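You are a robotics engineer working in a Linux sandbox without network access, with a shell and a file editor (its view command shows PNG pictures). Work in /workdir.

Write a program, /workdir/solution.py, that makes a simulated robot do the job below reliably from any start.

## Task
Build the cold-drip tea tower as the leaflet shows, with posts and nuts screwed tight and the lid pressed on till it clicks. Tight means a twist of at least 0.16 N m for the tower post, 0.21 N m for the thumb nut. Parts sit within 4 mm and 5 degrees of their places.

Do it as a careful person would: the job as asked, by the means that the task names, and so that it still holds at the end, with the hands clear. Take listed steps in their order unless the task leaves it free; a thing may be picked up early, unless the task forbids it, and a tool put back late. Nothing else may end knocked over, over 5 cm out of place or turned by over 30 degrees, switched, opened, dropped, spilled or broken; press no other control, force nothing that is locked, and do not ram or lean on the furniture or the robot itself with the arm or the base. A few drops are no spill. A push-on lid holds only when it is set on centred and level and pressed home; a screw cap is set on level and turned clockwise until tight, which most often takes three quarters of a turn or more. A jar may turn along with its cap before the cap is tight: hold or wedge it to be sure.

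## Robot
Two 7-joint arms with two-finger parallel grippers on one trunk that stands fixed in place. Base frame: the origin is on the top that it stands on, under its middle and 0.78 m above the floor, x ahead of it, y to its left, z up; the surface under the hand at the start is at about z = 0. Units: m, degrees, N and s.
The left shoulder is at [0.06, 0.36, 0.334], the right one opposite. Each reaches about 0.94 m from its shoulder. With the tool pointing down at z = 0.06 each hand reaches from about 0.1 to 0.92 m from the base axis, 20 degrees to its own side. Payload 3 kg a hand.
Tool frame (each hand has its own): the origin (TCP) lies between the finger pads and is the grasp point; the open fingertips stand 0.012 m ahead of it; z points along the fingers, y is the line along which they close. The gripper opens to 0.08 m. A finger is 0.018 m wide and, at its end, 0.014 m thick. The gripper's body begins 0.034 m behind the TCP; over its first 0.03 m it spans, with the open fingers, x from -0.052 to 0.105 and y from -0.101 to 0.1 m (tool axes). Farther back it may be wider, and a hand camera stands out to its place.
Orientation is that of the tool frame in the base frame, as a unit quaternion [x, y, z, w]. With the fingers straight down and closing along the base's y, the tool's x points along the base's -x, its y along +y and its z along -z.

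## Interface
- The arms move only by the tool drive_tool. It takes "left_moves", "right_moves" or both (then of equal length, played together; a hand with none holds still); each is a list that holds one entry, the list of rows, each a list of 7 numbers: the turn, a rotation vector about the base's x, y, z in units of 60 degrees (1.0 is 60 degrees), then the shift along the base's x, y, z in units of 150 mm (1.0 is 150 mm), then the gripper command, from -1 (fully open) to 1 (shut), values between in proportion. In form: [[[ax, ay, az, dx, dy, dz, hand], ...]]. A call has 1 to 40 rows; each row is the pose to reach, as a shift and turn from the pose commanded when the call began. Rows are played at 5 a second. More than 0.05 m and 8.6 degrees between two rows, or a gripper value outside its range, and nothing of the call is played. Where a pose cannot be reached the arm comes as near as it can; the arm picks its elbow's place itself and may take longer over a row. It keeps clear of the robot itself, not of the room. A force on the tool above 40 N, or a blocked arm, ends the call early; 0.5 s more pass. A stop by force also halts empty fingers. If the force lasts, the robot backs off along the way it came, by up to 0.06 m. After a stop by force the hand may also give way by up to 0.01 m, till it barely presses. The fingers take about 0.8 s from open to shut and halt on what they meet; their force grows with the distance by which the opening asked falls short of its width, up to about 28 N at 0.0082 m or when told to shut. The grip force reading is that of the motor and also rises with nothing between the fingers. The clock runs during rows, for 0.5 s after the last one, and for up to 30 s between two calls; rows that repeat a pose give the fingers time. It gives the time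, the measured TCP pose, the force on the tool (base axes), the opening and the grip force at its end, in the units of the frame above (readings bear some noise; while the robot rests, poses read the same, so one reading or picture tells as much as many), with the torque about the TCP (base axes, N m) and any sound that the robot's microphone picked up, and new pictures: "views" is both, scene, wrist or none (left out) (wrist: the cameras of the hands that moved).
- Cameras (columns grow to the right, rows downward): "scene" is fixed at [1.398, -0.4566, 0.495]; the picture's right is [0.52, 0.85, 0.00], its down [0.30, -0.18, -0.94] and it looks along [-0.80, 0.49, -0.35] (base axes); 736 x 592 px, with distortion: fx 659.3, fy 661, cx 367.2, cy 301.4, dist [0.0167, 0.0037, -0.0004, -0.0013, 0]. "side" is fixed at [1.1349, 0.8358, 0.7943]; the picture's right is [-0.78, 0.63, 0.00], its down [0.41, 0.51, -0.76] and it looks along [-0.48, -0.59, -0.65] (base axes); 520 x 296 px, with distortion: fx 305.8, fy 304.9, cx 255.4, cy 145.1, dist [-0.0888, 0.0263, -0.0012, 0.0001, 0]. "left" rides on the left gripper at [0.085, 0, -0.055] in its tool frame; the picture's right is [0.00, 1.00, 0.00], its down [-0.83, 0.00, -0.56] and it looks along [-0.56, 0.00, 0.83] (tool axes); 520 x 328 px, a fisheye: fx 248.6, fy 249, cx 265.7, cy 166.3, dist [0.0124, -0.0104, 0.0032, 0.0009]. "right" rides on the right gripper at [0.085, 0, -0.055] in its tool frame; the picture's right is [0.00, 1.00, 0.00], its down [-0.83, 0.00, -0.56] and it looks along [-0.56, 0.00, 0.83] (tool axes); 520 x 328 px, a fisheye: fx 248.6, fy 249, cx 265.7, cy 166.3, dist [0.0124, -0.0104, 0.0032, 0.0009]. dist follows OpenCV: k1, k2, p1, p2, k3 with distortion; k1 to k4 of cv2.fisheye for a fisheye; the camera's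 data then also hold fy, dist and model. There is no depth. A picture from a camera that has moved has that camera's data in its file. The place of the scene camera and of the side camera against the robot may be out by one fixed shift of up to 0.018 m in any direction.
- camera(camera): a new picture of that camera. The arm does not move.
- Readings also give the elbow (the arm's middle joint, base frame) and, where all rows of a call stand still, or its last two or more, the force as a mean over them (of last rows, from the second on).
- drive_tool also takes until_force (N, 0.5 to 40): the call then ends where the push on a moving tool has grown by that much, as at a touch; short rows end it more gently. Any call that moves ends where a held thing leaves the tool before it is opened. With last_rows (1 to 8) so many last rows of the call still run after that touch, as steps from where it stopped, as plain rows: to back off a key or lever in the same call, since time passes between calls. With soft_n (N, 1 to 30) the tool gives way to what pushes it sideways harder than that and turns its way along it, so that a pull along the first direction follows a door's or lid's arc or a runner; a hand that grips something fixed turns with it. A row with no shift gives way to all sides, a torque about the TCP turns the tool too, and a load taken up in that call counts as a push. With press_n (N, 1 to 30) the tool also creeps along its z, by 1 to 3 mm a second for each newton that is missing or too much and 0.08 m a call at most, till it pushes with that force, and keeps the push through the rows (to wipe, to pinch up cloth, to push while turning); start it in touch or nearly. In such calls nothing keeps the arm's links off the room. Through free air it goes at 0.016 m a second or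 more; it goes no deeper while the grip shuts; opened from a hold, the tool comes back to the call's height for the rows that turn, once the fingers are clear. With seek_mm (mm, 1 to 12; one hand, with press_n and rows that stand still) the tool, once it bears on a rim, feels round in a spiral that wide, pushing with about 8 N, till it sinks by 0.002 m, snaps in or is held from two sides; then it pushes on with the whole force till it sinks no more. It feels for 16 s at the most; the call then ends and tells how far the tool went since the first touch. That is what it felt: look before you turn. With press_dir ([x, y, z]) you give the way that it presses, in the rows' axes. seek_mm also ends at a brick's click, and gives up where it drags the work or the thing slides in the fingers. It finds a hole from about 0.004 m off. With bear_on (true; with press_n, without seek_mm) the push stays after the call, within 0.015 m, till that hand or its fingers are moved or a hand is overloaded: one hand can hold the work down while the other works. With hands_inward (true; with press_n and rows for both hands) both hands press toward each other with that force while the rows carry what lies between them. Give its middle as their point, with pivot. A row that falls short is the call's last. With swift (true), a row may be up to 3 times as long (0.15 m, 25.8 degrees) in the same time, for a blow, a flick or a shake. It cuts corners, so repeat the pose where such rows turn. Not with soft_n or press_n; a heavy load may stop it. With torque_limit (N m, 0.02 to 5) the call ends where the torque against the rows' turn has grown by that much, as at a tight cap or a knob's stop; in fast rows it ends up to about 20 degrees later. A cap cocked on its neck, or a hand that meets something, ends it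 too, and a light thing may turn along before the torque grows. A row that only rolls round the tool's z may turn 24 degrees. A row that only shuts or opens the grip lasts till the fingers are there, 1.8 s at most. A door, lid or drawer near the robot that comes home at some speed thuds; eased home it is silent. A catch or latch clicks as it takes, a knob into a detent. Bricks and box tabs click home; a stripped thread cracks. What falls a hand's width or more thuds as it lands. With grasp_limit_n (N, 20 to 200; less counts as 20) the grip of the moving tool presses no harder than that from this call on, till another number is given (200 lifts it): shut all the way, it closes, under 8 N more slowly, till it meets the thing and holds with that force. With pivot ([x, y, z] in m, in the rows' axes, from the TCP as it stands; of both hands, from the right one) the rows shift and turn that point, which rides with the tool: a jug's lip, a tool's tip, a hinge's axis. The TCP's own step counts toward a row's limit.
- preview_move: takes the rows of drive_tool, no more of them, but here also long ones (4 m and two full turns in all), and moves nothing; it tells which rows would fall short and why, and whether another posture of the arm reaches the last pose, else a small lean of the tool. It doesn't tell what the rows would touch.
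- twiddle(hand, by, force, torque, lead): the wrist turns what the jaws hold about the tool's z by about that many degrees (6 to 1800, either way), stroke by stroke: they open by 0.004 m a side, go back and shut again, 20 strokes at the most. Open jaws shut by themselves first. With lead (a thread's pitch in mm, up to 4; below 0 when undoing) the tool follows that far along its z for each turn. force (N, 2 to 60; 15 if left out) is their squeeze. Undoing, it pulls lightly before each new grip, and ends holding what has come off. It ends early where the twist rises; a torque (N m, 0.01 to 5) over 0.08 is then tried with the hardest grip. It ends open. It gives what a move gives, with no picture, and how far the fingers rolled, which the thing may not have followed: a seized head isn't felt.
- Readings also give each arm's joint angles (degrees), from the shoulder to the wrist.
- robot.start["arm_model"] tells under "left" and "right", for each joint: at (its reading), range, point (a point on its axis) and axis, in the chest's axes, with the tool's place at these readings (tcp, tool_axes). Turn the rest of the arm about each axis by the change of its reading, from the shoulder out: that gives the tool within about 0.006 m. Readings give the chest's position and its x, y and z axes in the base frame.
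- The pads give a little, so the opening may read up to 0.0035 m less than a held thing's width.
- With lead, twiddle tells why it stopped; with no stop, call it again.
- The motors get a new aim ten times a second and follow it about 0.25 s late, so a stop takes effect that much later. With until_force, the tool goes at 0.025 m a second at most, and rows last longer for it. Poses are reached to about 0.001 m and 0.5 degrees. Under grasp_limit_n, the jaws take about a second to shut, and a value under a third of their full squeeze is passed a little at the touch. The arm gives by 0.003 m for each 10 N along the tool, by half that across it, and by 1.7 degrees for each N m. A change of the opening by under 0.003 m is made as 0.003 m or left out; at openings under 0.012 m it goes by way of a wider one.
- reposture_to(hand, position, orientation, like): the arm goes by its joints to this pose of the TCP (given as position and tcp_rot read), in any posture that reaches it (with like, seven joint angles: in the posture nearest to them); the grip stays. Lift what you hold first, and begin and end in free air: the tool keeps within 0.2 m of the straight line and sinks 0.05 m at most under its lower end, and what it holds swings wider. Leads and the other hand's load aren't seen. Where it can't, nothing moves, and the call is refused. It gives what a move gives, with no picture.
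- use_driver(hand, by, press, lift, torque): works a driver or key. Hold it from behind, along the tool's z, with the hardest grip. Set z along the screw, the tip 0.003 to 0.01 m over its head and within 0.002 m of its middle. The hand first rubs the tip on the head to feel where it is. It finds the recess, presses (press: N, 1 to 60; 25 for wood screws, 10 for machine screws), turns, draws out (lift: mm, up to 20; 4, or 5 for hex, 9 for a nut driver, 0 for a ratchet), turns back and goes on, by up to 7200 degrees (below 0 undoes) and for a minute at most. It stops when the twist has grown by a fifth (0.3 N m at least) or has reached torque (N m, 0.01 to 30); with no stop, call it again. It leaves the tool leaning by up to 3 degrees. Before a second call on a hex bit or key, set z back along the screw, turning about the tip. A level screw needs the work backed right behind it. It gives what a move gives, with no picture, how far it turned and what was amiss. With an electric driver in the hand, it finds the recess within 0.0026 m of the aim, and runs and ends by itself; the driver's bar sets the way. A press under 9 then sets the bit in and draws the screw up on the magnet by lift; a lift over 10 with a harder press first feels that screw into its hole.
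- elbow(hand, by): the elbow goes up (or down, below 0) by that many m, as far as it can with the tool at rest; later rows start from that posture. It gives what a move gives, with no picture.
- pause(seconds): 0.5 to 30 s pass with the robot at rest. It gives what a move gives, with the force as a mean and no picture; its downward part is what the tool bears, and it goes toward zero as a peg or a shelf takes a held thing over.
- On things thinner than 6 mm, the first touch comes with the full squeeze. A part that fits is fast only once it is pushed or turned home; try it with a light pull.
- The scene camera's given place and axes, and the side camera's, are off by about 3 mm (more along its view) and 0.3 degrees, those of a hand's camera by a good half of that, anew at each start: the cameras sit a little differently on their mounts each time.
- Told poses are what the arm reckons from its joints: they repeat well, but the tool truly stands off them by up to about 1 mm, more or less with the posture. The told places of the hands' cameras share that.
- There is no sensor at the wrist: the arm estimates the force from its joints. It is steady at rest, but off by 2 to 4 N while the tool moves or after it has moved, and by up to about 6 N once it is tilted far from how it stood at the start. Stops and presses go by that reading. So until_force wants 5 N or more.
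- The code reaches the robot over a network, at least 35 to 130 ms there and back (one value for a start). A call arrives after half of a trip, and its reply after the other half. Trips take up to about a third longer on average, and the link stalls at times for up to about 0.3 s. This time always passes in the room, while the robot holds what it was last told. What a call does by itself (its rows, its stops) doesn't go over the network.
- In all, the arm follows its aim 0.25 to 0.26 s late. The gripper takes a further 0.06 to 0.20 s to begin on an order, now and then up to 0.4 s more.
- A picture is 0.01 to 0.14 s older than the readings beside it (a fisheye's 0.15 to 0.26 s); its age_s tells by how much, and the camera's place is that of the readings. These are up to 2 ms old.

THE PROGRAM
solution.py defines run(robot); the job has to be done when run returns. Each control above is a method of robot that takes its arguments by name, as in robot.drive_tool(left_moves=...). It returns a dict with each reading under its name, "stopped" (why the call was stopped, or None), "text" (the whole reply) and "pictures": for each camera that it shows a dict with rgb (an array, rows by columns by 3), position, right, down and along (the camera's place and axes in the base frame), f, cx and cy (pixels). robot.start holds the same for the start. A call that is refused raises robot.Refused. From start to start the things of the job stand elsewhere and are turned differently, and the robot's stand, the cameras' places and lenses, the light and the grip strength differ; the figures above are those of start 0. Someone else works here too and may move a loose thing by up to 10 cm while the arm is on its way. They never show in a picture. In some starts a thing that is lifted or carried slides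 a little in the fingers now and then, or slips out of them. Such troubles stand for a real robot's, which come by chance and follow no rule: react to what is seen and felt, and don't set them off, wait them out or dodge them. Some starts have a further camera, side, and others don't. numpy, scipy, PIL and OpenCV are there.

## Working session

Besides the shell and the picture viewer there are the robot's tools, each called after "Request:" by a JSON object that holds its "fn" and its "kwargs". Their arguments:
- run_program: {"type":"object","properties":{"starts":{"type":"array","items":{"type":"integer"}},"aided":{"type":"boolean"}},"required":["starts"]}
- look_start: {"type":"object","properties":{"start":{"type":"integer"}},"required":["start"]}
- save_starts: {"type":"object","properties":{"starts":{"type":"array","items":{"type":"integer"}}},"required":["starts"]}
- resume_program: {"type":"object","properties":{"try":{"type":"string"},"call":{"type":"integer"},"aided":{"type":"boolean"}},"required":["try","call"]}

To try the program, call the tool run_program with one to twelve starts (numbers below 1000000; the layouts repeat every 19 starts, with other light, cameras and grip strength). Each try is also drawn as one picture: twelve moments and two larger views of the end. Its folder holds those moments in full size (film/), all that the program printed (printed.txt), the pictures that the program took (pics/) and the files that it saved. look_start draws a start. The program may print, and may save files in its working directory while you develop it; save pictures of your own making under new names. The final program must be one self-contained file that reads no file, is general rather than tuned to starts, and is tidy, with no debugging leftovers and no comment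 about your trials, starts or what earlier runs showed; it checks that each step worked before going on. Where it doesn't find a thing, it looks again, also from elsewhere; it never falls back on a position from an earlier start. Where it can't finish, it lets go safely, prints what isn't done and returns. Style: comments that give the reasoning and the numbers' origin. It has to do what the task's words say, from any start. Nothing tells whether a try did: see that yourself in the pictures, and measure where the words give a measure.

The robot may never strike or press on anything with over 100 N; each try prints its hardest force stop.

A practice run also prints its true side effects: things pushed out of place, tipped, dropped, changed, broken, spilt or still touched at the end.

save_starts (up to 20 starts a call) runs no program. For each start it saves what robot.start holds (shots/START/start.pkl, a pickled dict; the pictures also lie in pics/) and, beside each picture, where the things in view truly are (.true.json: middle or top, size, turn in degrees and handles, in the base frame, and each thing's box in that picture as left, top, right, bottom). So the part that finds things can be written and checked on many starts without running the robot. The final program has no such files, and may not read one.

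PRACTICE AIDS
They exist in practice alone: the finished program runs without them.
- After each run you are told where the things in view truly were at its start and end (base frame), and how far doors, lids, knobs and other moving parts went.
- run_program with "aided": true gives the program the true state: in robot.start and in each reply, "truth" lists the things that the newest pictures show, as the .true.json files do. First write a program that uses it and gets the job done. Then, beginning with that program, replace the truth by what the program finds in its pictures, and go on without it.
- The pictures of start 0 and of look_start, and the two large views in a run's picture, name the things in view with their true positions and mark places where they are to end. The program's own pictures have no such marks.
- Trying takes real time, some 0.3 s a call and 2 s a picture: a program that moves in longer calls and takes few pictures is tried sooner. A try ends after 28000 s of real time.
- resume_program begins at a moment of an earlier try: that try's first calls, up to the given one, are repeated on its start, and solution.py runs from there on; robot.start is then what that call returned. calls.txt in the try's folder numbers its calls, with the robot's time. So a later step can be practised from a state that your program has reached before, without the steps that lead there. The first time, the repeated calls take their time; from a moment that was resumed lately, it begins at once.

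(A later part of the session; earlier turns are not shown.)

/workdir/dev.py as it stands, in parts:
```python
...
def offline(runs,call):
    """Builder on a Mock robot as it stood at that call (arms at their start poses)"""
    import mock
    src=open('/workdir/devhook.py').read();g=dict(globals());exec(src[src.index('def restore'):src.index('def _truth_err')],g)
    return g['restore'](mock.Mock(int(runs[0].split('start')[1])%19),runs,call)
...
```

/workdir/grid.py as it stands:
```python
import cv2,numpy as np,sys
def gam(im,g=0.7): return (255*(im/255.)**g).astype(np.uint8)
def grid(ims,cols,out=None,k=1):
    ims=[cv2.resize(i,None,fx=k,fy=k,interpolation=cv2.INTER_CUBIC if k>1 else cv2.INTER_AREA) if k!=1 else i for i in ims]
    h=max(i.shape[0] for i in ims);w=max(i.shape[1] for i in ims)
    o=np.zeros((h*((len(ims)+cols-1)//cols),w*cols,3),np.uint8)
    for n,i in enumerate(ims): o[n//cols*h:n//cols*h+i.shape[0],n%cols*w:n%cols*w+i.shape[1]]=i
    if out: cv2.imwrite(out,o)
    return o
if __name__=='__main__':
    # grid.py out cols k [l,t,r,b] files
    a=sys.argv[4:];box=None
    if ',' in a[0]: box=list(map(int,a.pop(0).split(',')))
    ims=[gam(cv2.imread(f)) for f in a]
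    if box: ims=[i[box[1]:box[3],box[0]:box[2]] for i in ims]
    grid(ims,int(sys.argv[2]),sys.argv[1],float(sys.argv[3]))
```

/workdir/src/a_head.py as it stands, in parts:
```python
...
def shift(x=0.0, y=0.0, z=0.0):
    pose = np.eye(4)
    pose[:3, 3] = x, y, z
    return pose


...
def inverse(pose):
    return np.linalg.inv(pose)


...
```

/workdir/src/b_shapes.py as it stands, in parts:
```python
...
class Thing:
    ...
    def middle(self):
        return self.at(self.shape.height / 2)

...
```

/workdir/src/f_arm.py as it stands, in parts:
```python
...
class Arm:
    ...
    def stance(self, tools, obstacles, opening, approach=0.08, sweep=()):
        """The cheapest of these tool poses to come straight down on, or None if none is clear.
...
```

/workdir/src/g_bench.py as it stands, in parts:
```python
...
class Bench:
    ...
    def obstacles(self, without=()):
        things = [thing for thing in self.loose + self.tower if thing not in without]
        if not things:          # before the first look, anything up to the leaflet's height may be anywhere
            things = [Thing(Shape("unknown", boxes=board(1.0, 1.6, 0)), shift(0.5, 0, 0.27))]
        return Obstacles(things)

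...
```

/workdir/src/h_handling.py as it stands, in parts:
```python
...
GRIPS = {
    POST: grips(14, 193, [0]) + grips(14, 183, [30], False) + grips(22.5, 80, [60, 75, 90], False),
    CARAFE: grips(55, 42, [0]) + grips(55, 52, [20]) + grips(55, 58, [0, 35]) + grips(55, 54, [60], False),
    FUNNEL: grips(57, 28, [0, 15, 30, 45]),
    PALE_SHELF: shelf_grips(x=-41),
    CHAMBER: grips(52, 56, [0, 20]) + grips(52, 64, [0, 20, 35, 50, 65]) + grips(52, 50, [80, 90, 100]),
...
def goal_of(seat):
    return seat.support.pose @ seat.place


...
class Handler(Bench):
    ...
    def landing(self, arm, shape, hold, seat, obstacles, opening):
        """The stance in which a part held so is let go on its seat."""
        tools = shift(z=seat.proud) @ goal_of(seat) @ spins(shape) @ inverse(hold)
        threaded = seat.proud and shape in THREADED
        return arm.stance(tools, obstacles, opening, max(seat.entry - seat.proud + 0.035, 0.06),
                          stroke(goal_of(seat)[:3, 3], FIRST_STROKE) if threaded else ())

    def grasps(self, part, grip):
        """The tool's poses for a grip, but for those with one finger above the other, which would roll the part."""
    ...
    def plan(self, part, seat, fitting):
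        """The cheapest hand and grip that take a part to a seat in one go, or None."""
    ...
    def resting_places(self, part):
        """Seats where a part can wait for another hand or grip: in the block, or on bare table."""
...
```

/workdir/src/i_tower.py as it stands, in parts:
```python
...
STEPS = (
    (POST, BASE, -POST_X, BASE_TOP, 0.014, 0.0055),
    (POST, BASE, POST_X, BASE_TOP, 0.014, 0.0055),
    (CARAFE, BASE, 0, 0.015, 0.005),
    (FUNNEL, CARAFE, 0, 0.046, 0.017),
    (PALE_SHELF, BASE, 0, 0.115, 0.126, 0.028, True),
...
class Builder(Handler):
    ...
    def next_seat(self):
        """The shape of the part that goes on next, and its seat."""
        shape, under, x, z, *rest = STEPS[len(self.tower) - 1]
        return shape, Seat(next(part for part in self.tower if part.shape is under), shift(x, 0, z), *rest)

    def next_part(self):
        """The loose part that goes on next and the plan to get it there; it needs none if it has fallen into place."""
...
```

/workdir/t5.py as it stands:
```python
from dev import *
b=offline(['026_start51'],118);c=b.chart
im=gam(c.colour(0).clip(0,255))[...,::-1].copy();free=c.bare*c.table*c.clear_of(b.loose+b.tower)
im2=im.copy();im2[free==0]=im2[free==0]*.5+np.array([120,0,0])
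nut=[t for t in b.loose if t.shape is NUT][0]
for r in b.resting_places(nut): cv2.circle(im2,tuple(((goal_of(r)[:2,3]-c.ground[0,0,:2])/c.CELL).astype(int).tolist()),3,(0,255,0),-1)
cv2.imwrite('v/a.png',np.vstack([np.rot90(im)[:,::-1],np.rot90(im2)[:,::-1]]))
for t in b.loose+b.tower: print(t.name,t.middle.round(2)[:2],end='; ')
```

View /workdir/v/a.png

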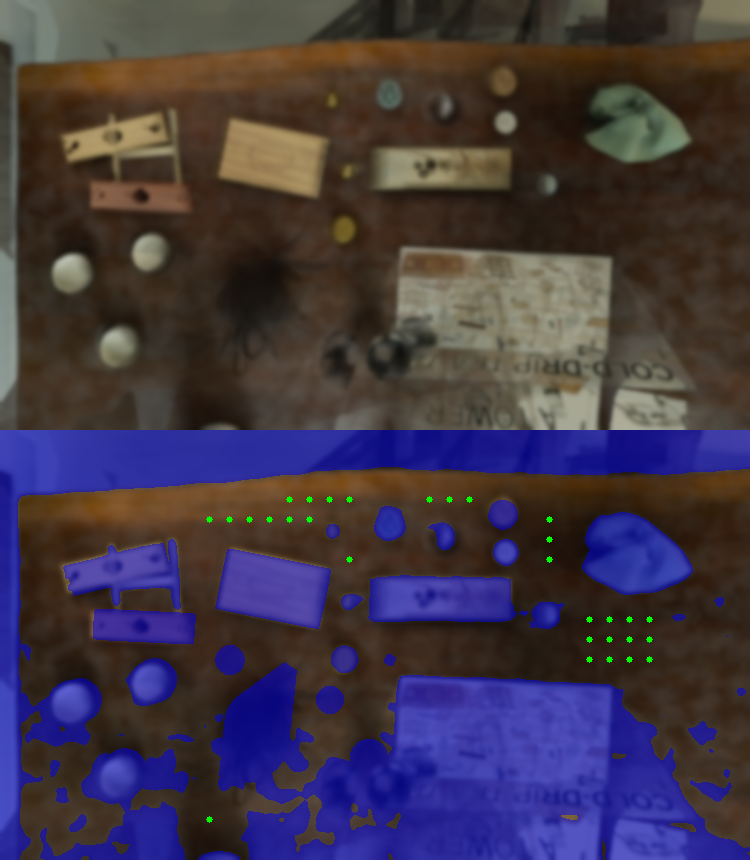

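```bash
cd /workdir && cat src/i_tower.py
```

```text
# ---------------------------------------------------------------- the tower

# The leaflet's steps after the base: the part, what it sits on, where along and above
# that one's foot, and the rest of its Seat.
STEPS = (
    (POST, BASE, -POST_X, BASE_TOP, 0.014, 0.0055),
    (POST, BASE, POST_X, BASE_TOP, 0.014, 0.0055),
    (CARAFE, BASE, 0, 0.015, 0.005),
    (FUNNEL, CARAFE, 0, 0.046, 0.017),
    (PALE_SHELF, BASE, 0, 0.115, 0.126, 0.028, True),
    (CHAMBER, PALE_SHELF, 0, -0.010, 0.022),
    (STONE, CHAMBER, 0, 0.026, 0.046, 0.0185, True),
    (SPREADER, CHAMBER, 0, 0.065, 0.007),
    (DARK_SHELF, BASE, 0, 0.215, 0.026),
    (NUT, BASE, -POST_X, 0.227, 0.014, 0.0075),
    (NUT, BASE, POST_X, 0.227, 0.014, 0.0075),
    (TANK, DARK_SHELF, 0, -0.014, 0.026),
    (LID, TANK, 0, 0.096, 0.008, 0.003),
)
STROKE = 250            # the last joint has 328 degrees

# Post and nut both have eight flats. Jaws that squeeze with 20 N are forced open over the corners
# by about 0.35 N m on the post, and by more on the wider nut: well above the 0.16 and 0.21 N m
# that are asked for. With the squeeze limited, they act as a torque wrench that strips no thread.
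SQUEEZE = 23
WRENCHES = {POST: grips(22.5, 85, [56, 64, 74, 90], spare=14), NUT: grips(28, 15, [0])}
LID_PRESSES = (29, 36)      # a push fit takes up to 24 N, and the force estimate may be 4 N off
SETBACKS = 6                # failures in a row before giving up


def is_seated(part, seat):
    """Whether a part sits as it should when a hand has just let go of it."""
    return sits(part, shift(z=0 if seat.slides else seat.proud) @ goal_of(seat))


def sits(part, goal):
    """The task allows 4 mm and 5 degrees."""
    return np.linalg.norm((part.pose - goal)[:3, 3]) < 0.004 and tilt_of(part.pose) < 5


class Builder(Handler):
    """Works through the leaflet."""

    def __init__(self, robot):
        super().__init__(robot)
        self.unfastened = None      # the seat of the tower's last part, till that is screwed or pressed home

    def next_seat(self):
        """The shape of the part that goes on next, and its seat."""
        shape, under, x, z, *rest = STEPS[len(self.tower) - 1]
        return shape, Seat(next(part for part in self.tower if part.shape is under), shift(x, 0, z), *rest)

    def next_part(self):
        """The loose part that goes on next and the plan to get it there; it needs none if it has fallen into place."""
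        shape, seat = self.next_seat()
        parts = [thing for thing in self.loose if thing.shape is shape]
        for part in parts:
            if is_seated(part, seat):
                return part, None
        for part in parts:
            if plan := self.plan(part, seat, fitting=True):
                return part, plan
        return (parts[0] if parts else None), None

    def take_stock(self):
        """Survey the table and the seat onto which the last part may have fallen, twice if a part is missing."""
        places = {}
        if 0 < len(self.tower) <= len(STEPS):
            shape, seat = self.next_seat()
            side = spaced(-0.016, 0.016, 0.004)
            places[shape] = apply(goal_of(seat), lattice(side, side, spaced(0, seat.entry, 0.004)))
        for _ in range(2):
            self.survey(places)
            if sum(thing.shape in KIT for thing in self.loose + self.tower) == len(KIT):
                break
        self.lay_out()

    def lay_out(self):
        """Go through the remaining steps in thought, and move now what no hand could fetch in its turn.

        A part may lie out of reach of the hand that reaches its seat, or behind the grown tower.
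        """
        if len(self.tower) == 1:
            self.order_studs()
        future = copy(self)
        future.creep = [shift(x, y) for x, y in product((-0.012, 0.012), repeat=2)]
        while len(future.tower) <= len(STEPS):
            (shape, seat), (part, plan) = future.next_seat(), future.next_part()
            future.loose = [thing for thing in future.loose if thing is not part]
            self.loose.sort(key=lambda thing: thing is part)    # so twins are taken in this order later
            if part and not plan and not is_seated(part, seat):
                self.relay(part, future, seat)
            future.tower = [*future.tower, Thing(shape, goal_of(seat))]

    def fit_next(self):
        """Fetch the next part, set it on its seat and see that it sits there."""
        (shape, seat), (part, plan) = self.next_seat(), self.next_part()
        if plan:
            arm = plan.arm
            if not upright(plan.grip.pose):     # the hand won't see the tower once it holds the part
                self.locate_tower(self.close_looks(arm, goal_of(seat)[:3, 3]))
            self.pick(part, plan)
            for hand in self.arms:
                hand.sounds = ""
            self.set_down(arm, seat)
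            if shape in THREADED:
                arm.move(*stroke(arm.tool[:3, 3], FIRST_STROKE) @ arm.tool)
            self.let_go(arm)
        elif part and not is_seated(part, seat):
            raise Failed(f"no hand can get the {shape.name} to its place")
        else:       # it has fallen into its place; if it is nowhere to be seen, the tower may hide it there
            part = part or Thing(shape, goal_of(seat))
            arm = self.nearer_arm(part)
        self.inspect(arm, part, seat, 0 if seat.slides else seat.proud)
        self.loose = [thing for thing in self.loose if thing is not part]
        self.tower.append(part)
        self.unfastened = seat if shape in (*THREADED, LID) else None

    def inspect(self, arm, part, seat, proud=0.0):
        """See that a part sits in its place: from where the hand is, if that is above it; in doubt, from all sides."""
        def seen_in(views):
            self.locate_tower(views)
            goal = part.pose = shift(z=proud) @ goal_of(seat)
            self.locate([part], views, LOOSE)
            well, part.pose = sits(part, goal), goal
            return well

        part.pose = shift(z=proud) @ goal_of(seat)
        above = upright(arm.tool) and np.linalg.norm(arm.tool[:2, 3] - part.middle[:2]) < 0.06
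        with suppress(Failed):
            if above and seen_in([arm.look()]):
                return
        if not seen_in(self.close_looks(arm, part.at(part.shape.height))):
            raise Failed(f"the {part.name} does not sit in its place")

    def plan_stroke(self, part, choice, angle, obstacles):
        """The cheapest hand and grip for turning a fitted part by that angle, or None."""
        sweep = stroke(part.middle, angle, min(angle / 5, 23))
        ways = [(arm, grip, arm.stance(self.grasps(part, grip), obstacles, grip.gape, 0.06, sweep))
                for arm, grip in product(self.arms, choice)]
        return min((Plan(way[2].cost, *way) for way in ways if way[2]), key=cost_of, default=None)

    def order_studs(self):
        """Begin with the stud that will be harder to get at once the other post stands."""
        base, = self.tower
        posts = [Thing(POST, base.pose @ shift(x, 0, BASE_TOP)) for x in (-POST_X, POST_X)]
        obstacles = Obstacles([base, *posts, *(thing for thing in self.loose if thing.shape is not POST)])
        first, second = (cost_of(self.plan_stroke(post, WRENCHES[POST], 45, obstacles)) for post in posts)
        if second > first:
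            base.pose = base.pose @ turn(180 * EZ)

    def reach_for(self, part, plan):
        """Bring the open hand round a fitted part."""
        if not plan:
            raise Failed(f"no hand can get at the {part.name} on the tower")
        _, arm, grip, stance = plan
        self.use(arm)
        arm.set_fingers(grip.gape)
        arm.travel(stance, self.obstacles())
        arm.move(shift(z=0.04) @ stance.tool)
        if not arm.lower(stance.tool):
            self.blocked.append(stance.tool)
            raise Failed(f"the {arm.side} hand met something beside the {part.name}")

    def run_down(self, part, seat):
        """Spin a part down its thread from above, finding the tower anew for each stroke."""
        grip = GRIPS[part.shape][0]
        grip = grip._replace(gape=grip.width + 0.03)
        plan = self.plan_stroke(part, [grip], STROKE, self.obstacles())
        self.reach_for(part, plan)
        arm, grasp = plan.arm, inverse(part.pose) @ plan.stance.tool
        high, stops = seat.proud, 0
        while high > -LEAD / 2 and stops < 2:       # a single stop may come from the torque estimate's drift
            self.locate_tower([arm.look()])
            arm.move(part.pose @ grasp)
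            arm.grip(grip.width, SQUEEZE)
            start = arm.tool
            stops = stops + 1 if arm.drive(stroke(start[:3, 3], STROKE) @ start, torque_limit=0.35) else 0
            angle = max((heading(start[:3, 0]) - heading(arm.tool[:3, 0]) + 20) % 360 - 20, 1)
            arm.set_fingers(grip.gape)
            arm.drive(stroke(start[:3, 3], -angle) @ arm.tool)
            high -= LEAD * angle / 360
            part.pose = shift(z=max(high, 0)) @ goal_of(seat)
        self.let_go(arm)
        self.inspect(arm, part, seat)

    def tighten(self, part):
        """Turn a part by its flats till it stays behind; gives whether it did.

        Then the corners force the jaws apart by 1.3 mm or more in each eighth of a turn,
        whereas the opening keeps within 0.3 mm as long as the part follows.
        """
        for angle in (45, 30):      # where room is short, two thirds of a flat mostly do
            plan = self.plan_stroke(part, WRENCHES[part.shape], angle, self.obstacles())
            if plan:
                break
        self.reach_for(part, plan)
        _, arm, grip, stance = plan
        for _ in range(4):
            arm.grip(grip.width, SQUEEZE)
            openings = [arm.opening]
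            for tool in stroke(arm.tool[:3, 3], angle, 7.5) @ arm.tool:
                arm.drive(arm.way(tool))
                openings.append(arm.opening)
            arm.set_fingers(grip.gape)
            arm.move(stance.tool)
            tight = np.maximum(np.diff(openings), 0).sum() > 0.0008
            if tight:
                break
        self.let_go(arm)
        return tight

    def screw_home(self, part, seat):
        for _ in range(3):
            self.run_down(part, seat)
            if self.tighten(part):
                return
        raise Failed(f"the {part.name} does not get tight")

    def press_home(self, lid, seat):
        """Push the lid on with a fingertip on either side of its knob, which leaves it free to centre itself."""
        plan = self.plan_stroke(lid, grips(17.5, 31, [0], spare=5), 1, self.obstacles())
        self.reach_for(lid, plan)
        arm = plan.arm
        for press in LID_PRESSES:
            arm.drive(arm.way(shift(z=-0.035) @ plan.stance.tool, speed=0.008), until_force=press)
            arm.move(plan.stance.tool, speed=0.05)
            if any(click in hand.sounds for click, hand in product(("click", "snap"), self.arms)):
                self.let_go(arm)
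                return self.inspect(arm, lid, seat)
        raise Failed("the tank lid does not click")

    def fasten(self):
        part = self.tower[-1]
        (self.press_home if part.shape is LID else self.screw_home)(part, self.unfastened)
        self.unfastened = None

    def work_left(self):
        left = [f"fit the {shape.name}" for shape, *_ in STEPS[max(len(self.tower) - 1, 0):]]
        return [f"fasten the {self.tower[-1].name}", *left] if self.unfastened else left

    def build(self, troubles):
        """Take step after step. After a failure nothing that was known is trusted: all is looked for anew."""
        setbacks = 0
        while self.work_left() and setbacks < SETBACKS:
            try:
                if setbacks:
                    self.free_hands()
                if setbacks or not self.tower:
                    self.take_stock()
                if self.unfastened:
                    self.fasten()
                else:
                    self.fit_next()
                setbacks = 0
            except troubles as trouble:
                print(f"Setback: {trouble}.")
                setbacks += 1


def run(robot):
    builder, troubles = Builder(robot), (Failed, robot.Refused)
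    builder.build(troubles)
    if builder.work_left():
        with suppress(*troubles):
            builder.free_hands()
    for arm in builder.arms:
        with suppress(*troubles):
            builder.park(arm)
    print(f"Not done: {', '.join(builder.work_left())}." if builder.work_left() else "The tea tower is built.")
```

```bash
cd /workdir && cat src/f_arm.py src/e_reach.py
```

```text
# ---------------------------------------------------------------- moving an arm

WIDE_OPEN = 0.08
Stance = namedtuple("Stance", "cost tool joints")


class Arm:
    """One arm: its readings, what it holds, and the ways to move it."""
    ROW_TIME, ROW_TURN, ROWS = 0.2, 8.0, 40     # what drive_tool allows, with a little to spare

    def __init__(self, robot, side):
        self.robot, self.side = robot, side
        chest = frame(robot.start["chest position"], robot.start["chest axes"])
        self.linkage = Linkage(robot.start["arm_model"][side], chest)
        self.mount = np.eye(4)      # the camera's true pose in its told frame
        self.asked = WIDE_OPEN      # the opening last asked for
        self.load = None            # the thing in the fingers
        self.hold = None            # and its pose in the tool frame
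        self.source = None          # a stance in which it can be lowered if all else fails
        self.dead_ends = []         # postures to which no way was found
        self.sounds = ""            # what was heard during this arm's moves with the present part
        self.read(robot.start)

    def read(self, reply):
        def own(name):
            return np.array(reply[f"{self.side}_{name}"])
        self.reply = reply
        self.tool = frame(own("position"), Rotation.from_quat(own("tcp_rot")).as_matrix().T)
        self.joints, self.opening = own("joint angles"), float(own("grip_width"))
        self.sounds += reply.get("heard") or ""
        if self.load:
            self.load.pose = self.tool @ self.hold
            if self.opening < 0.003 or "left the tool" in (reply["stopped"] or ""):     # no part is that thin
                lost, self.load = self.load, None
                raise Failed(f"the {lost.name} has slipped out of the {self.side} hand")

    def drive(self, poses, openings=None, **options):
        """Play one row for each pose; gives whether the robot stopped early.

        Rows count from the pose last commanded. Counting them from the measured pose instead
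        is the same in free air, and under load it keeps the push.
        """
        openings = np.broadcast_to(self.asked if openings is None else openings, len(poses))
        for first in range(0, len(poses), self.ROWS):
            rows = [[*turn_between(self.tool, pose) / 60, *(pose - self.tool)[:3, 3] / 0.15,
                     1 - 2 * opening / WIDE_OPEN]
                    for pose, opening in zip(poses[first:first + self.ROWS], openings[first:])]
            self.read(self.robot.drive_tool(**{f"{self.side}_moves": [np.array(rows).tolist()]}, **options))
            self.asked = openings[first + len(rows) - 1]
            if self.reply["stopped"]:
                return True
        return False

    def way(self, *goals, speed=0.15):
        """Rows along straight lines through the goals."""
        poses = [self.tool]
        for goal in goals:
            start = poses[-1]
            count = int(1 + max(np.linalg.norm((goal - start)[:3, 3]) / (speed * self.ROW_TIME),
                                np.linalg.norm(turn_between(start, goal)) / self.ROW_TURN))
            poses += [between(start, goal, (k + 1) / count) for k in range(count)]
        return poses[1:]

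    def move(self, *goals, speed=0.15, opening=None):
        """Go through free air, and make sure of arriving."""
        stopped = self.drive(self.way(*goals, speed=speed), opening)
        if stopped or np.linalg.norm((goals[-1] - self.tool)[:3, 3]) > 0.012:
            raise Failed(f"the {self.side} hand did not get where it was sent: {self.reply['stopped']}")

    def lower(self, goal):
        """Go the last bit slowly, and stop at once if the hand meets something; gives whether it arrived."""
        for _ in range(2):      # the force estimate can jump by itself
            self.drive(self.way(goal, speed=0.025), until_force=8)
            if np.linalg.norm((goal - self.tool)[:3, 3]) < 0.003:
                return True
        return False

    def look(self):
        """A picture by a call of its own: one that came with a move could be older than the move's end."""
        self.drive([self.tool], views="wrist")
        return View(self.reply["pictures"][self.side], self.tool, self.opening, self.mount, self.load)

    def set_fingers(self, opening, **options):
        self.drive([self.tool] * 2, opening, **options)

    def grip(self, width, squeeze=200):
        """Shut the fingers on a thing of about that width; a squeeze of 200 N means no limit."""
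        self.set_fingers(0, grasp_limit_n=squeeze)
        if not -0.0045 < self.opening - width < 0.003:      # the pads give by up to 3.5 mm
            raise Failed(f"the {self.side} hand closed to {self.opening:.3f} m on a part of {width:.3f} m")

    def stance(self, tools, obstacles, opening, approach=0.08, sweep=()):
        """The cheapest of these tool poses to come straight down on, or None if none is clear.

        sweep lists motions that the tool must be able to follow from there. Narrow gaps,
        joints near their limits, a leaning tool and an elbow turned aside all cost.
        """
        if not len(tools):
            return None
        tools = np.asarray(tools)
        leans = 180 - tilt_of(tools)
        wrists = ((0, 50), (0, 140), (-90, 90), (90, 90))       # a leaning tool is reached in several ways
        seeds = np.array([(k, swivel, *wrist) for k, lean in enumerate(leans) for swivel in (0, -25, 25, -55, 55)
                          for wrist in (wrists if lean > 25 else wrists[:1])])
        joints, spare = self.linkage.solve(tools[seeds[:, 0]], seeds[:, 1:])
        for posture in self.dead_ends:
            spare[np.abs(joints - posture).max(1) < 15] = -1
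        which, joints, spare = seeds[spare > 3, 0], joints[spare > 3], spare[spare > 3]
        if not len(which):
            return None
        column = [shift(z=rise) for rise in spaced(0, approach, 0.027)]
        gap = Obstacles.FAR
        for motions in (column, sweep):
            moved = joints
            for motion in motions:
                moved, left = self.linkage.follow(moved, motion @ tools[which], rounds=4)
                spare = np.minimum(spare, left)
                gap = np.minimum(gap, obstacles.gaps(self.linkage.balls(moved), self.linkage.radii))
        costs = ((leans[which] / 40) ** 2 + np.abs(joints[:, 2]) / 100
                 + 4 * np.exp(-spare / 10) + 6 * np.exp(-gap / 0.01))
        best, judged = None, set()
        for k in sorted(np.flatnonzero((spare > 3) & (gap > 0.005)), key=costs.__getitem__):
            if best and costs[k] > best.cost:
                break
            if which[k] not in judged:
                judged.add(which[k])
                fingers, body = obstacles.hand_gaps([*column, *sweep] @ tools[which[k]], opening).min(0)
                cost = costs[k] + 2 * np.exp(-fingers / 0.004) + 6 * np.exp(-body / 0.007)
                if fingers > 0.0005 and body > 0.0035 and (not best or cost < best.cost):
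                    best = Stance(cost, tools[which[k]], joints[k])
        return best

    def route(self, stance, obstacles, least_rise, margin):
        """The lowest way to a point above the stance that keeps the margin: a rise and the postures after it."""
        linkage = self.linkage
        hand = np.concatenate([lattice(*(spaced(a, b, 0.025) for a, b in zip(*box[:2])))
                               for box in hand_boxes(self.opening)])
        if self.load:
            hand = np.vstack([hand, apply(self.hold, self.load.shape.cloud[::3])])

        def clear(joints):
            return ((obstacles.gaps(apply(linkage.tools(joints), hand)) > margin)
                    & (obstacles.gaps(linkage.balls(joints), linkage.radii) > margin / 2))

        def column(tool, joints, least):
            for rise in np.arange(least, 0.42, 0.04):
                (joints,), spare = linkage.follow(joints, shift(z=rise) @ tool[None])
                if spare[0] < 0:
                    return
                if clear(joints[None]):
                    yield rise, joints

        hoist = np.array([0, -1, 0, 0, 0, 1, 0])    # shoulder up and wrist down: the tool rises, upright
        arches = [(0, ()), *product((8, 16, 28, 45), ((0.5,), (0.1, 0.9)))]
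        ways = product(column(self.tool, self.joints, 0), column(stance.tool, stance.joints, least_rise), arches)
        for (rise, start), (_, end), (arch, shares) in sorted(
                ways, key=lambda way: way[0][0] + way[1][0] + np.sqrt(way[2][0]) / 10):
            tops = [np.clip(start + share * (end - start) + arch * hoist, linkage.low + 3, linkage.high - 3)
                    for share in shares]
            legs = [np.linspace(a, b, 4 + int(np.abs(b - a).max() / 3)) for a, b in pairwise([start, *tops, end])]
            if all(clear(leg[::5]).all() and clear(leg).all() for leg in legs):
                return rise, [joints for leg in legs for joints in self.stops(leg)]
        return None

    def stops(self, leg):
        """Where to stop on a way by the joints: reposture_to lets the tool stray by 0.2 m and sag by 0.05 m."""
        path = self.linkage.tools(leg)[:, :3, 3]
        stray = np.linalg.norm(path - np.linspace(path[0], path[-1], len(path)), axis=1).max()
        if stray < 0.15 and min(path[0, 2], path[-1, 2]) - path[:, 2].min() < 0.03:
            return [leg[-1]]
        return self.stops(leg[:len(leg) // 2 + 1]) + self.stops(leg[len(leg) // 2:])

    def travel(self, stance, obstacles, least_rise=0.0):
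        """Rise, then swing by the joints to a point above the stance.

        Going by the joints keeps the elbow in the planned place; rows would let it wander.
        """
        route = self.route(stance, obstacles, least_rise, 0.025) or self.route(stance, obstacles, least_rise, 0.01)
        if not route:
            self.dead_ends.append(stance.joints)
            raise NoWay(f"there is no clear way for the {self.side} arm")
        rise, postures = route
        if rise:
            self.move(shift(z=rise) @ self.tool)
        for joints in postures:
            self.take_posture(joints)

    def take_posture(self, joints, halvings=3):
        """A swing that the robot refuses is made in halves, and in the end by rows."""
        tool = self.linkage.tools(joints[None])[0]
        try:
            self.read(self.robot.reposture_to(
                hand=self.side, position=tool[:3, 3].tolist(), like=joints.tolist(),
                orientation=Rotation.from_matrix(tool[:3, :3]).as_quat().tolist()))
        except self.robot.Refused:
            if halvings:
                self.take_posture((self.joints + joints) / 2, halvings - 1)
                self.take_posture(joints, halvings - 1)
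            else:
                self.move(tool)
        if self.reply["stopped"]:
            raise Failed(f"the {self.side} arm stopped on its way: {self.reply['stopped']}")
# ---------------------------------------------------------------- reach and clearance

class Linkage:
    """One arm's joints, worked on stacks of poses, with balls that enclose its links."""
    BENT = 36       # the elbow is straight at 27 degrees, where the arm is hard to steer

    def __init__(self, model, chest):
        self.rest = np.array(model["at"])
        self.low, self.high = np.transpose(model["range"])
        self.low[3] = self.BENT
        self.points = apply(chest, model["point"])
        self.axes = unit(np.array(model["axis"]) @ chest[:3, :3].T)
        self.tool = chest @ frame(model["tcp"], model["tool_axes"])
        self.shoulder = self.points[0]
        _, _, upper, elbow, wrist, _, flange = self.points
        hinge, along_fore, across = self.axes[3:6]
        along_fore = along_fore * np.sign(along_fore @ (wrist - elbow))     # the arms mirror each other
        along_upper, along_tool = unit(upper - self.shoulder), self.tool[:3, 2]
        inward = -across * np.sign(across[1] * self.shoulder[1])    # the wrist's motor stands out this way
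        balls = [(2, upper - d * along_upper, 0.063) for d in (0.04, 0.10, 0.16, 0.22)]
        balls += [(2, elbow + d * hinge, 0.058) for d in (-0.06, 0, 0.06)]
        balls += [(4, wrist - d * along_fore + side * inward, radius) for d, side, radius in (
            (0.33, 0, 0.06), (0.28, 0, 0.06), (0.22, 0, 0.057), (0.18, 0.05, 0.045), (0.14, 0.08, 0.035),
            (0.10, 0.087, 0.035), (0.06, 0.093, 0.035), (0, 0.082, 0.054), (0, 0.04, 0.054), (0, -0.005, 0.054))]
        balls += [(5, flange - d * along_tool, 0.049) for d in (0.06, 0.10, 0.145)]
        balls += [(5, (wrist + flange - 0.107 * along_tool) / 2, 0.05)]
        self.links, self.centres, self.radii = map(np.array, zip(*balls))

    def motions(self, joints):
        """How each of the seven links has moved from its rest, for each row of joint angles."""
        motions = [np.eye(4)]
        for point, axis, angles in zip(self.points, self.axes, (joints - self.rest).T):
            step = np.tile(np.eye(4), (len(joints), 1, 1))
            step[:, :3, :3] = Rotation.from_rotvec(angles[:, None] * axis, degrees=True).as_matrix()
            step[:, :3, 3] = point - step[:, :3, :3] @ point
            motions.append(motions[-1] @ step)
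        return np.stack(motions[1:], 1)

    def tools(self, joints):
        return self.motions(joints)[:, -1] @ self.tool

    def balls(self, joints):
        motions = self.motions(joints)[:, self.links]
        return np.einsum("nbij,bj->nbi", motions[..., :3, :3], self.centres) + motions[..., :3, 3]

    def follow(self, joints, poses, free=np.ones(7), rounds=12):
        """The nearest joint angles for the poses, and their least distance from a limit (-1: out of reach)."""
        joints = np.broadcast_to(joints, (len(poses), 7)).astype(float)
        lever = 0.3     # weighs turns against shifts
        for _ in range(rounds):
            motions = self.motions(joints)
            tools = motions[:, -1] @ self.tool
            axes = np.einsum("nbij,bj->nbi", motions[..., :3, :3], self.axes)
            points = np.einsum("nbij,bj->nbi", motions[..., :3, :3], self.points) + motions[..., :3, 3]
            rates = np.dstack([np.cross(axes, tools[:, None, :3, 3] - points), lever * axes]) * free[:, None]
            askew = Rotation.from_matrix(poses[:, :3, :3] @ tools[:, :3, :3].swapaxes(1, 2)).as_rotvec()
            miss = np.hstack([poses[:, :3, 3] - tools[:, :3, 3], lever * askew])
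            step = np.degrees(rates @ np.linalg.solve(rates.swapaxes(1, 2) @ rates + 1e-4 * np.eye(6),
                                                      miss[..., None]))[..., 0]
            joints += step / np.maximum(np.abs(step).max(1, keepdims=True) / 25, 1)
            joints = np.clip(joints, self.low, self.high)
        spare = np.minimum(joints - self.low, self.high - joints).min(1)
        return joints, np.where(np.linalg.norm(miss, axis=1) < 0.001, spare, -1)

    def solve(self, poses, seeds):
        """Like follow, from elbow-up postures that seeds give: the third joint, which stays, the fifth and sixth."""
        out = poses[:, :3, 3] - 0.2 * poses[:, :3, 2] - self.shoulder
        joints = np.tile([0.0, 30, 0, 100, 0, 0, 0], (len(poses), 1))
        joints[:, [2, 4, 5]] = seeds
        joints[:, 0] = heading(out.T) * self.axes[0, 2] - 0.7 * joints[:, 2]
        askew = inverse(self.tools(joints)) @ poses
        roll = heading((askew[:, 0, 0] + askew[:, 1, 1], askew[:, 1, 0] - askew[:, 0, 1]))
        middle = (self.low[6] + self.high[6]) / 2
        joints[:, 6] = (roll * (self.axes[6] @ self.tool[:3, 2]) - middle + 180) % 360 - 180 + middle
        return self.follow(joints, poses, free=np.array([1, 1, 0, 1, 1, 1, 1]), rounds=16)


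class Obstacles:
    """The table and a cloud of points that the arm has to keep off."""
    FAR = 0.05      # gaps wider than this are all the same

    def __init__(self, things):
        self.points = np.concatenate([np.zeros((1, 3)), *(thing.cloud() for thing in things)])
        self.tree = cKDTree(self.points)

    def gaps(self, points, radii=0.0):
        """For each row of points or balls, the narrowest gap to the cloud or the table."""
        distances = self.tree.query(points, distance_upper_bound=self.FAR + np.max(radii))[0]
        return np.minimum((np.minimum(distances, points[..., 2]) - radii).min(-1), self.FAR)

    def hand_gaps(self, tools, opening):
        """For each tool pose, the gaps at the fingers and at the hand's body."""
        low, high = (np.array(side, np.float32) for side in list(zip(*hand_boxes(opening)))[:2])
        corners = np.array([lattice(*zip(a, b)) for a, b in zip(low, high)])
        gaps = np.empty((len(tools), len(low)))
        for gap, tool in zip(gaps, tools):
            local = apply(inverse(tool), self.points).astype(np.float32)
            local = local[((local > low.min(0) - self.FAR) & (local < high.max(0) + self.FAR)).all(1), None]
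            outside = np.maximum(np.maximum(low - local, local - high), 0)
            gap[:] = np.sqrt(np.einsum("pbk,pbk->pb", outside, outside).min(0, initial=self.FAR ** 2))
            gap[:] = np.minimum(gap, apply(tool, corners)[..., 2].min(1))
        return np.stack([gaps[:, :FINGER_BOXES].min(1), gaps[:, FINGER_BOXES:].min(1)], 1)
```

```bash
cd /workdir && cat src/g_bench.py; python3 t5.py | tail -1
```

```text
# ---------------------------------------------------------------- the table and what is on it

KIT = [POST, POST, CARAFE, FUNNEL, PALE_SHELF, CHAMBER, STONE, SPREADER, DARK_SHELF, NUT, NUT, TANK, LID]
BYSTANDERS = [BLOCK, BEAKER, BOWL, BOWL, BOWL]
CLEAR_CUT = (BASE, BLOCK, CARAFE, FUNNEL, STONE, SPREADER, NUT, LID)     # sharp edges, known height
IN_REACH = (0.12, -0.70), (0.98, 0.80)      # corners of the part of the table that is searched

# Where the right camera looks from (x, y, yaw), in three directions for the calibration;
# the left one's places mirror these about the middle of the searched part.
STATIONS = ((0.40, -0.28, 0), (0.64, -0.42, 0), (0.64, -0.12, 0), (0.55, -0.10, 90),
            (0.50, -0.12, 180), (0.56, -0.44, 150), (0.76, -0.27, 180))
STATION_HEIGHT, STATION_PITCH = 0.41, 20    # the fingers pass well over the leaflet, the tallest thing
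SURVEY_OFFSETS = ((0, 0, 0), (-0.04, 0.08, 30), (0.02, -0.08, -30))
# Yaws and pitches for a close look from the robot's side; with the last the hand is behind the camera.
AIMS = ((0, 0), (-25, 0), (25, 0), (0, -20), (180, 60))


class Bench:
    """Both arms and all that is known about the things on the table."""

    def __init__(self, robot):
        self.arms = [Arm(robot, side) for side in ("right", "left")]
        self.parked, self.calibrated = set(), False
        self.surveys, self.chart = 0, None
        self.loose = []         # parts still to be fitted, and things that only stand there
        self.tower = []         # the base and the parts on it

    def obstacles(self, without=()):
        things = [thing for thing in self.loose + self.tower if thing not in without]
        if not things:          # before the first look, anything up to the leaflet's height may be anywhere
            things = [Thing(Shape("unknown", boxes=board(1.0, 1.6, 0)), shift(0.5, 0, 0.27))]
        return Obstacles(things)

    def park(self, arm):
        """Send an arm out to its own side, where it is in neither the way nor the view."""
        if arm not in self.parked:
            if not self.visit(arm, [tool_pose((0.36, 1.75 * arm.linkage.shoulder[1], 0.42))]):
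                raise Failed(f"the {arm.side} arm cannot be sent aside")
            self.parked.add(arm)

    def use(self, arm):
        """Only one arm is over the table at a time."""
        for other in self.arms:
            if other is not arm:
                self.park(other)
        self.parked.discard(arm)

    def nearer_arm(self, thing):
        return min(self.arms, key=lambda arm: np.linalg.norm(thing.middle - arm.linkage.shoulder))

    def visit(self, arm, tools):
        """Go to the best of these tool poses, or as low above it as is clear; gives whether there was one."""
        obstacles = self.obstacles(without=[arm.load])
        stance = arm.stance(tools, obstacles, arm.opening, approach=0)
        if stance:
            with suppress(NoWay):
                arm.travel(stance, obstacles)
                return True
        return False

    def close_looks(self, arm, point):
        """Pictures of a spot from four sides, each from as near as the hand can get."""
        self.use(arm)
        views = []
        for side in (-90, 0, 90, 180):
            aims = np.array([tool_pose(point, side + yaw, pitch) for yaw, pitch in AIMS])
            if any(self.visit(arm, aims @ shift(*-CAMERA - away * SIGHT)) for away in (0.17, 0.23, 0.32)):
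                views.append(arm.look())
        return views

    def overview(self, arm):
        """Pictures of the arm's half of the table; each survey takes them from other places."""
        self.use(arm)
        dx, dy, dyaw = SURVEY_OFFSETS[self.surveys % len(SURVEY_OFFSETS)]
        views = []
        for x, y, yaw in STATIONS:
            if arm.side == "left":
                y, yaw = np.sum(IN_REACH, 0)[1] - y, -yaw
            tool = tool_pose((x + dx, y + dy, STATION_HEIGHT), yaw + dyaw, STATION_PITCH) @ shift(*-CAMERA)
            if self.visit(arm, [tool, shift(z=0.06) @ tool]):
                views.append(arm.look())
        return views

    def survey(self, places):
        """Look over the whole table; find the base and all that is not yet on it.

        places gives, by shape, further spots on which a missing part may have come to lie.
        """
        views = {arm: self.overview(arm) for arm in self.arms}
        self.surveys += 1
        before, wanted = self.loose, KIT + BYSTANDERS
        for part in self.tower[1:]:
            wanted.remove(part.shape)
        if not self.calibrated:
            self.read_chart(sum(views.values(), []), wanted)
            for arm in self.arms:
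                self.calibrate_camera(arm, views[arm])
            self.calibrated = True
        self.read_chart(sum(views.values(), []), wanted)
        doubts = []
        for part in (thing for thing in self.loose if thing.shape in KIT):
            as_before = not before or any(alike(part, old) for old in before)
            if as_before and part.match > SURE or stands_in_block(part):
                wanted.remove(part.shape)
            else:
                doubts.append(part)
        for shape in (shape for shape in wanted if shape in KIT):
            self.hunt(self.suspects(shape, doubts, places))

    def read_chart(self, views, wanted):
        self.chart = Chart(views, *IN_REACH)
        fixed = scenery(self.chart)
        for base in search(self.chart, [BASE], fixed):
            self.tower = self.tower or [base]
            self.move_tower(onto(self.tower[0], base.pose))
        if not self.tower:
            raise Failed("the tower's base is not to be seen")
        self.loose = fixed + search(self.chart, wanted, fixed + self.tower, self.loose)

    def suspects(self, shape, doubts, places):
        """Guesses for a part that has toppled, fallen or been moved: the chart's first, then in any pose."""
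        for guess in doubts:
            if guess.shape is shape and guess in self.loose:
                self.loose.remove(guess)
                yield guess
        known = self.tower + [thing for thing in self.loose if thing.match > SURE or thing.shape in (LEAFLET, shape)]
        guesses = choose([guess for spots in hiding_places(self.chart, shape, known)
                          for guess in tumbled_guesses(shape, self.chart.views, spots, 4)], [shape] * 3, known)
        if shape in places:
            guesses += tumbled_guesses(shape, self.chart.views, places[shape], 1, self.screens(self.tower[0]))
        yield from ranked(guesses)

    def hunt(self, guesses):
        """Look closely at one guess after the other till the part is found."""
        found = []
        for guess in guesses:
            found += self.examine(guess)
            if any(thing.match > SURE for thing in found):
                break
        self.loose += [thing for thing in ranked(found)[:1] if thing.match > LIKELY]

    def examine(self, guess):
        """The guess and its part in all other tilts there, fitted to close pictures and rated."""
        self.loose.append(guess)        # the hand has to keep clear of it
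        views = self.close_looks(self.nearer_arm(guess), guess.middle)
        self.loose.remove(guess)
        views += nearest_views(guess, self.chart.views, 4 - len(views))
        doubt = np.clip(guess.shape.height / 3, 0.018, 0.036)       # a long part may be misplaced along its sides
        spots = np.append(guess.middle[:2], guess.cloud()[:, 2].min()) + level_shifts(doubt, 0.002)
        screens = self.screens(guess)
        return [settle(guess, views, LOOSE, screens), *tumbled_guesses(guess.shape, views, spots, 11, screens)]

    def calibrate_camera(self, arm, views):
        """Calibrate on the overview, then again with close looks all round one part.

        The overview alone leaves the camera up to 2 mm off along its line of sight.
        """
        marks = [thing for thing in self.loose + self.tower[:1] if thing.shape in CLEAR_CUT
                 and tilt_of(thing.pose) < 1 and agreement([thing], nearest_views(thing, views)) > SEEN]
        if not marks:
            raise Failed(f"the {arm.side} camera sees nothing to be calibrated on")
        calibrate(marks, views)
        near = min(marks, key=lambda thing: np.linalg.norm(thing.middle - arm.linkage.shoulder - 0.55 * EX))
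        close = self.close_looks(arm, near.at(near.shape.height))
        calibrate([thing for thing in marks if agreement([thing], close) > 1.5 * SEEN], views + close)

    def screens(self, *things):
        """What may hide the things: a hand's load, and their neighbours but for those of glass."""
        near = [other for other in self.loose + self.tower if other.shape not in (CARAFE, *VESSELS, TEAPOT)
                and np.linalg.norm((other.middle - things[0].middle)[:2]) < other.shape.radius + 0.1]
        return [other for other in {*near, *(arm.load for arm in self.arms)} if other and other not in things]

    def locate(self, things, views, slack):
        """Correct the pose of a part, or of the whole tower, which should be within a centimetre of it."""
        if not views:
            raise Failed(f"no hand can get a look at the {things[0].name}")
        screens, found = self.screens(*things), [copy(thing) for thing in things]
        slide(found, views, level_shifts(0.01, 0.001), screens)
        fit(found, views, slack, screens)
        here, *along = agreement(found, views[-3:], np.outer((0, -0.005, 0.005), found[0].pose[:3, 0]), screens)
        if here < LIKELY or here < max(along) + 0.03:     # a board that was moved lengthwise keeps its long edges
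            raise Failed(f"the {things[0].name} is not where it was")
        for thing, there in zip(things, found):
            thing.pose, thing.match = there.pose, here

    def move_tower(self, motion):
        for part in self.tower:
            part.pose = motion @ part.pose

    def locate_tower(self, views):
        """The light base creeps when it is worked on. Each fit starts from the table, so errors don't add up."""
        base = self.tower[0].pose
        self.move_tower(shift(*base[:2, 3]) @ turn(heading(base[:3, 0]) * EZ) @ inverse(base))
        self.locate(self.tower, views, STANDING)
leaflet [ 0.4  -0.21]; teapot [0.39 0.28]; tea bowl [0.3  0.55]; tea bowl [0.44 0.64]; parts block [ 0.64 -0.08]; tea bowl [0.48 0.49]; steel beaker [0.32 0.06]; tower post [ 0.64 -0.14]; tower post [0.52 0.02]; tea carafe [0.44 0.14]; steel funnel [0.52 0.34]; pale shelf [0.7  0.56]; leaf chamber [ 0.61 -0.29]; filter stone [ 0.73 -0.21]; drip spreader [0.52 0.11]; dark shelf [0.59 0.51]; thumb nut [0.78 0.13]; thumb nut [0.64 0.1 ]; water tank [0.64 0.02]; tank lid [ 0.81 -0.21]; tower base [0.66 0.25]; 
```

```bash
cd /workdir && cat > t5.py <<'E'
from dev import *
b=offline(['026_start51'],118)
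future=copy(b);future.creep=[shift(x, y) for x, y in product((-0.012, 0.012), repeat=2)]
while len(future.tower) <= len(STEPS):
    (shape, seat), (part, plan) = future.next_seat(), future.next_part()
    future.loose = [thing for thing in future.loose if thing is not part]
    print(shape.name,part.middle.round(2),plan and (plan.arm.side,round(plan.cost,1)), 'goal',goal_of(seat)[:3,3].round(2))
    if not plan:
        others=future.obstacles()
        print('   land',[(a.side,[bool(future.landing(a,shape,inverse(g.pose),seat,others,g.width+.01)) for g in GRIPS[shape] if g.fits]) for a in b.arms])
        rests=list(b.resting_places(part))
        ok=[r for r in rests if future.plan(Thing(shape,goal_of(r)),seat,True)]
        print('   rests',len(rests),'ok',[goal_of(r)[:2,3].round(2).tolist() for r in ok],[bool(b.plan(part,r,False)) for r in ok])
        print('   pick now',[(a.side,[bool(a.stance(b.grasps(part,g),b.obstacles(),g.gape)) for g in GRIPS[shape]]) for a in b.arms])
    future.tower = [*future.tower, Thing(shape, goal_of(seat))]
E
python3 t5.py; sed -n '/^class Chart/,/^def /p' src/d_search.py
```

```text
tower post [ 0.64 -0.14  0.11] ('left', np.float64(3.3)) goal [0.65 0.17 0.02]
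tower post [0.52 0.02 0.11] ('left', np.float64(2.9)) goal [0.68 0.33 0.02]
tea carafe [0.44 0.14 0.03] ('left', np.float64(2.2)) goal [0.66 0.25 0.02]
steel funnel [0.52 0.34 0.01] ('left', np.float64(2.2)) goal [0.66 0.25 0.06]
pale shelf [0.7  0.56 0.02] ('left', np.float64(4.0)) goal [0.66 0.25 0.12]
leaf chamber [ 0.61 -0.29  0.04] ('right', np.float64(5.0)) goal [0.66 0.25 0.11]
filter stone [ 0.73 -0.21  0.02] None goal [0.66 0.25 0.13]
   land [('right', [False]), ('left', [True])]
   rests 30 ok [[0.8, 0.26]] [False]
   pick now [('right', [True, True, True, True, True, True, False]), ('left', [False, False, False, False, False, False, False])]
drip spreader [0.52 0.11 0.01] ('left', np.float64(1.8)) goal [0.66 0.25 0.17]
dark shelf [0.59 0.51 0.02] ('left', np.float64(3.3)) goal [0.66 0.25 0.22]
thumb nut [0.78 0.13 0.01] None goal [0.65 0.17 0.23]
   land [('right', [False]), ('left', [True])]
   rests 30 ok [] []
   pick now [('right', [False, False, False, False, False, False, False, False, False]), ('left', [True, True, True, True, False, True, False, False, False])]
thumb nut [0.64 0.1  0.01] None goal [0.68 0.33 0.23]
   land [('right', [False]), ('left', [True])]
   rests 30 ok [] []
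   pick now [('right', [True, True, True, True, False, False, False, False, False]), ('left', [True, True, True, True, False, False, False, False, False])]
water tank [0.64 0.02 0.06] ('left', np.float64(1.1)) goal [0.66 0.25 0.2 ]
tank lid [ 0.81 -0.21  0.02] None goal [0.66 0.25 0.3 ]
   land [('right', [False]), ('left', [True])]
   rests 30 ok [[0.6, 0.7]] [False]
   pick now [('right', [True, True, True, True, True, True, False]), ('left', [False, False, False, False, False, False, False])]
class Chart:
    """Several views laid over each other on level planes above a patch of the table.

    An outline is sharp only on the plane at its own height, where all views agree on it;
    reflections and things of another height smear out.
    """
    CELL = 0.002

    def __init__(self, views, low, high):
        xs, ys = (np.arange(a, b, self.CELL) for a, b in zip(low, high))
        self.ground = np.dstack([*np.meshgrid(xs, ys), np.zeros((len(ys), len(xs)))])
        self.views, self.corners = views, (low, high)
        self.fields = {}

    def layers(self, z):
        """Each view's picture of the plane at height z, and a weight that favours steep, near sight."""
        rows, columns = self.ground.shape[:2]
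        coarse = cv2.resize(self.ground, (columns // 3, rows // 3)) + z * EZ
        for view in self.views:
            ray = view.eye - coarse
            steep = np.clip(unit(ray)[..., 2], 0, 1) ** 3 / np.linalg.norm(ray, axis=-1)
            pixels, steep = (cv2.resize(a.astype(np.float32), (columns, rows))
                             for a in (view.project(coarse), steep))
            yield (cv2.remap(view.image, pixels, None, cv2.INTER_LINEAR),
                   cv2.remap(view.open_area, pixels, None, cv2.INTER_NEAREST) * steep)

    def edges(self, z):
        level = round(z / 0.004)
        if level not in self.fields:
            total, weights = 0, 0.2
            for image, weight in self.layers(level * 0.004):
                total = total + edge_field(image, 2.5 * View.FAINT) * weight[..., None]
                weights = weights + weight
            self.fields[level] = total * (self.table / weights)[..., None]
        return self.fields[level]

    def matches(self, z, points, tangents):
        """For each cell, how well a level outline at height z, centred there, is borne out."""
        cells = np.round(points[:, :2] / self.CELL).astype(int)
        half = np.abs(cells).max()
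        kernel = np.zeros((2 * half + 1, 2 * half + 1, 2), np.float32)
        np.add.at(kernel, (cells[:, 1] + half, cells[:, 0] + half), -doubled(tangents) / len(points))
        return sum(cv2.filter2D(self.edges(z)[..., k], -1, kernel[..., k], borderType=cv2.BORDER_CONSTANT)
                   for k in (0, 1))

    def colour(self, z):
        """The plane's colour, taken from the darker views: a glint on the table is in few of them."""
        total, weights = 0, 1e-9
        for image, weight in self.layers(z):
            weight = weight / (image.sum(2) / 100 + 0.3) ** 2
            total, weights = total + image * weight[..., None], weights + weight
        return cv2.GaussianBlur(total / weights[..., None], (0, 0), 2)

    def best(self, poses, scores, count):
        """The likeliest of the poses shifted along the table, given a chart of scores for each; 2 cm apart."""
        top, which = -np.inf, 0
        for index, score in enumerate(scores):
            top, which = np.maximum(top, score), np.where(score > top, index, which)
        rows, columns = np.nonzero((top >= cv2.dilate(top, np.ones((21, 21)))) * self.table)
        return [shift(*self.ground[rows[k], columns[k]]) @ poses[which[rows[k], columns[k]]]
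                for k in np.argsort(-top[rows, columns])[:count]]

    def by_edges(self, shape, poses, count):
        """Where the edges that a shape shows from above are borne out, in layers up to 0.12 m."""
        def score(pose):
            points, tangents = shape.edges(apply(inverse(pose), EZ), 0.002)
            points, tangents = apply(pose, points), unit((tangents @ pose[:3, :3].T)[:, :2])
            layer = np.round(points[:, 2] / 0.008)
            return sum(np.mean(part) * self.matches(points[part, 2].mean(), points[part], tangents[part])
                       for part in (layer == k for k in range(16)) if np.mean(part) > 0.1)
        return self.best(poses, map(score, poses), count)

    def by_patch(self, image, footprint, yaws, count):
        """Where an image of the table is brighter on a footprint than in the 2.4 cm around it."""
        def score(pose):
            cells = np.round(apply(pose, footprint)[:, :2] / self.CELL).astype(int)
            half = np.abs(cells).max() + 15
            inside = np.zeros((2 * half + 1, 2 * half + 1), np.float32)
            inside[cells[:, 1] + half, cells[:, 0] + half] = 1
            inside = cv2.morphologyEx(inside, cv2.MORPH_CLOSE, np.ones((7, 7)))
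            around = cv2.dilate(inside, cv2.getStructuringElement(cv2.MORPH_ELLIPSE, (25, 25))) - inside
            return cv2.filter2D(image.astype(np.float32), -1, inside / inside.sum() - around / around.sum(),
                                borderType=cv2.BORDER_CONSTANT)
        poses = [turn(yaw * EZ) for yaw in yaws]
        return self.best(poses, map(score, poses), count)

    @cached_property
    def bare(self):
        """True where the table itself shows: it is redder than all but the dark shelf."""
        colour = self.colour(0) + 2
        return colour[..., 0] > 1.3 * colour[..., 1]

    @cached_property
    def table(self):
        """1 within the table's rim; on the robot's side it goes on to the end of the chart."""
        solid = cv2.morphologyEx(self.bare.astype(np.uint8), cv2.MORPH_OPEN, np.ones((5, 5)))
        rims = cv2.findContours(solid, cv2.RETR_EXTERNAL, cv2.CHAIN_APPROX_SIMPLE)[0]
        if not rims:
            raise Failed("the table is not to be seen")
        rim = max(rims, key=cv2.contourArea)
        return cv2.fillConvexPoly(0 * solid, cv2.convexHull(np.vstack([rim, rim * np.int32([0, 1])])), 1)

    def clear_of(self, things):
        """0 under the things, 1 elsewhere."""
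        clear = np.ones(self.ground.shape[:2], np.uint8)
        for thing in things:
            cells = (thing.cloud() - self.ground[0, 0])[:, :2] / self.CELL
            cv2.fillConvexPoly(clear, cv2.convexHull(cells.astype(np.int32)), 0)
        return clear

    def blackness(self, z):
        """1 where it is as dark as the table but not brown; red less blue is not changed by a white glint."""
        red, green, blue = np.moveaxis(self.colour(z), 2, 0)
        brown, bright = (image / np.median(image[self.bare]) for image in (red - blue, green))
        return np.clip(1.5 - 2 * brown, 0, 1) * np.clip(2.3 - bright, 0, 1) * (red > 0) * self.table


def spins(shape):
```

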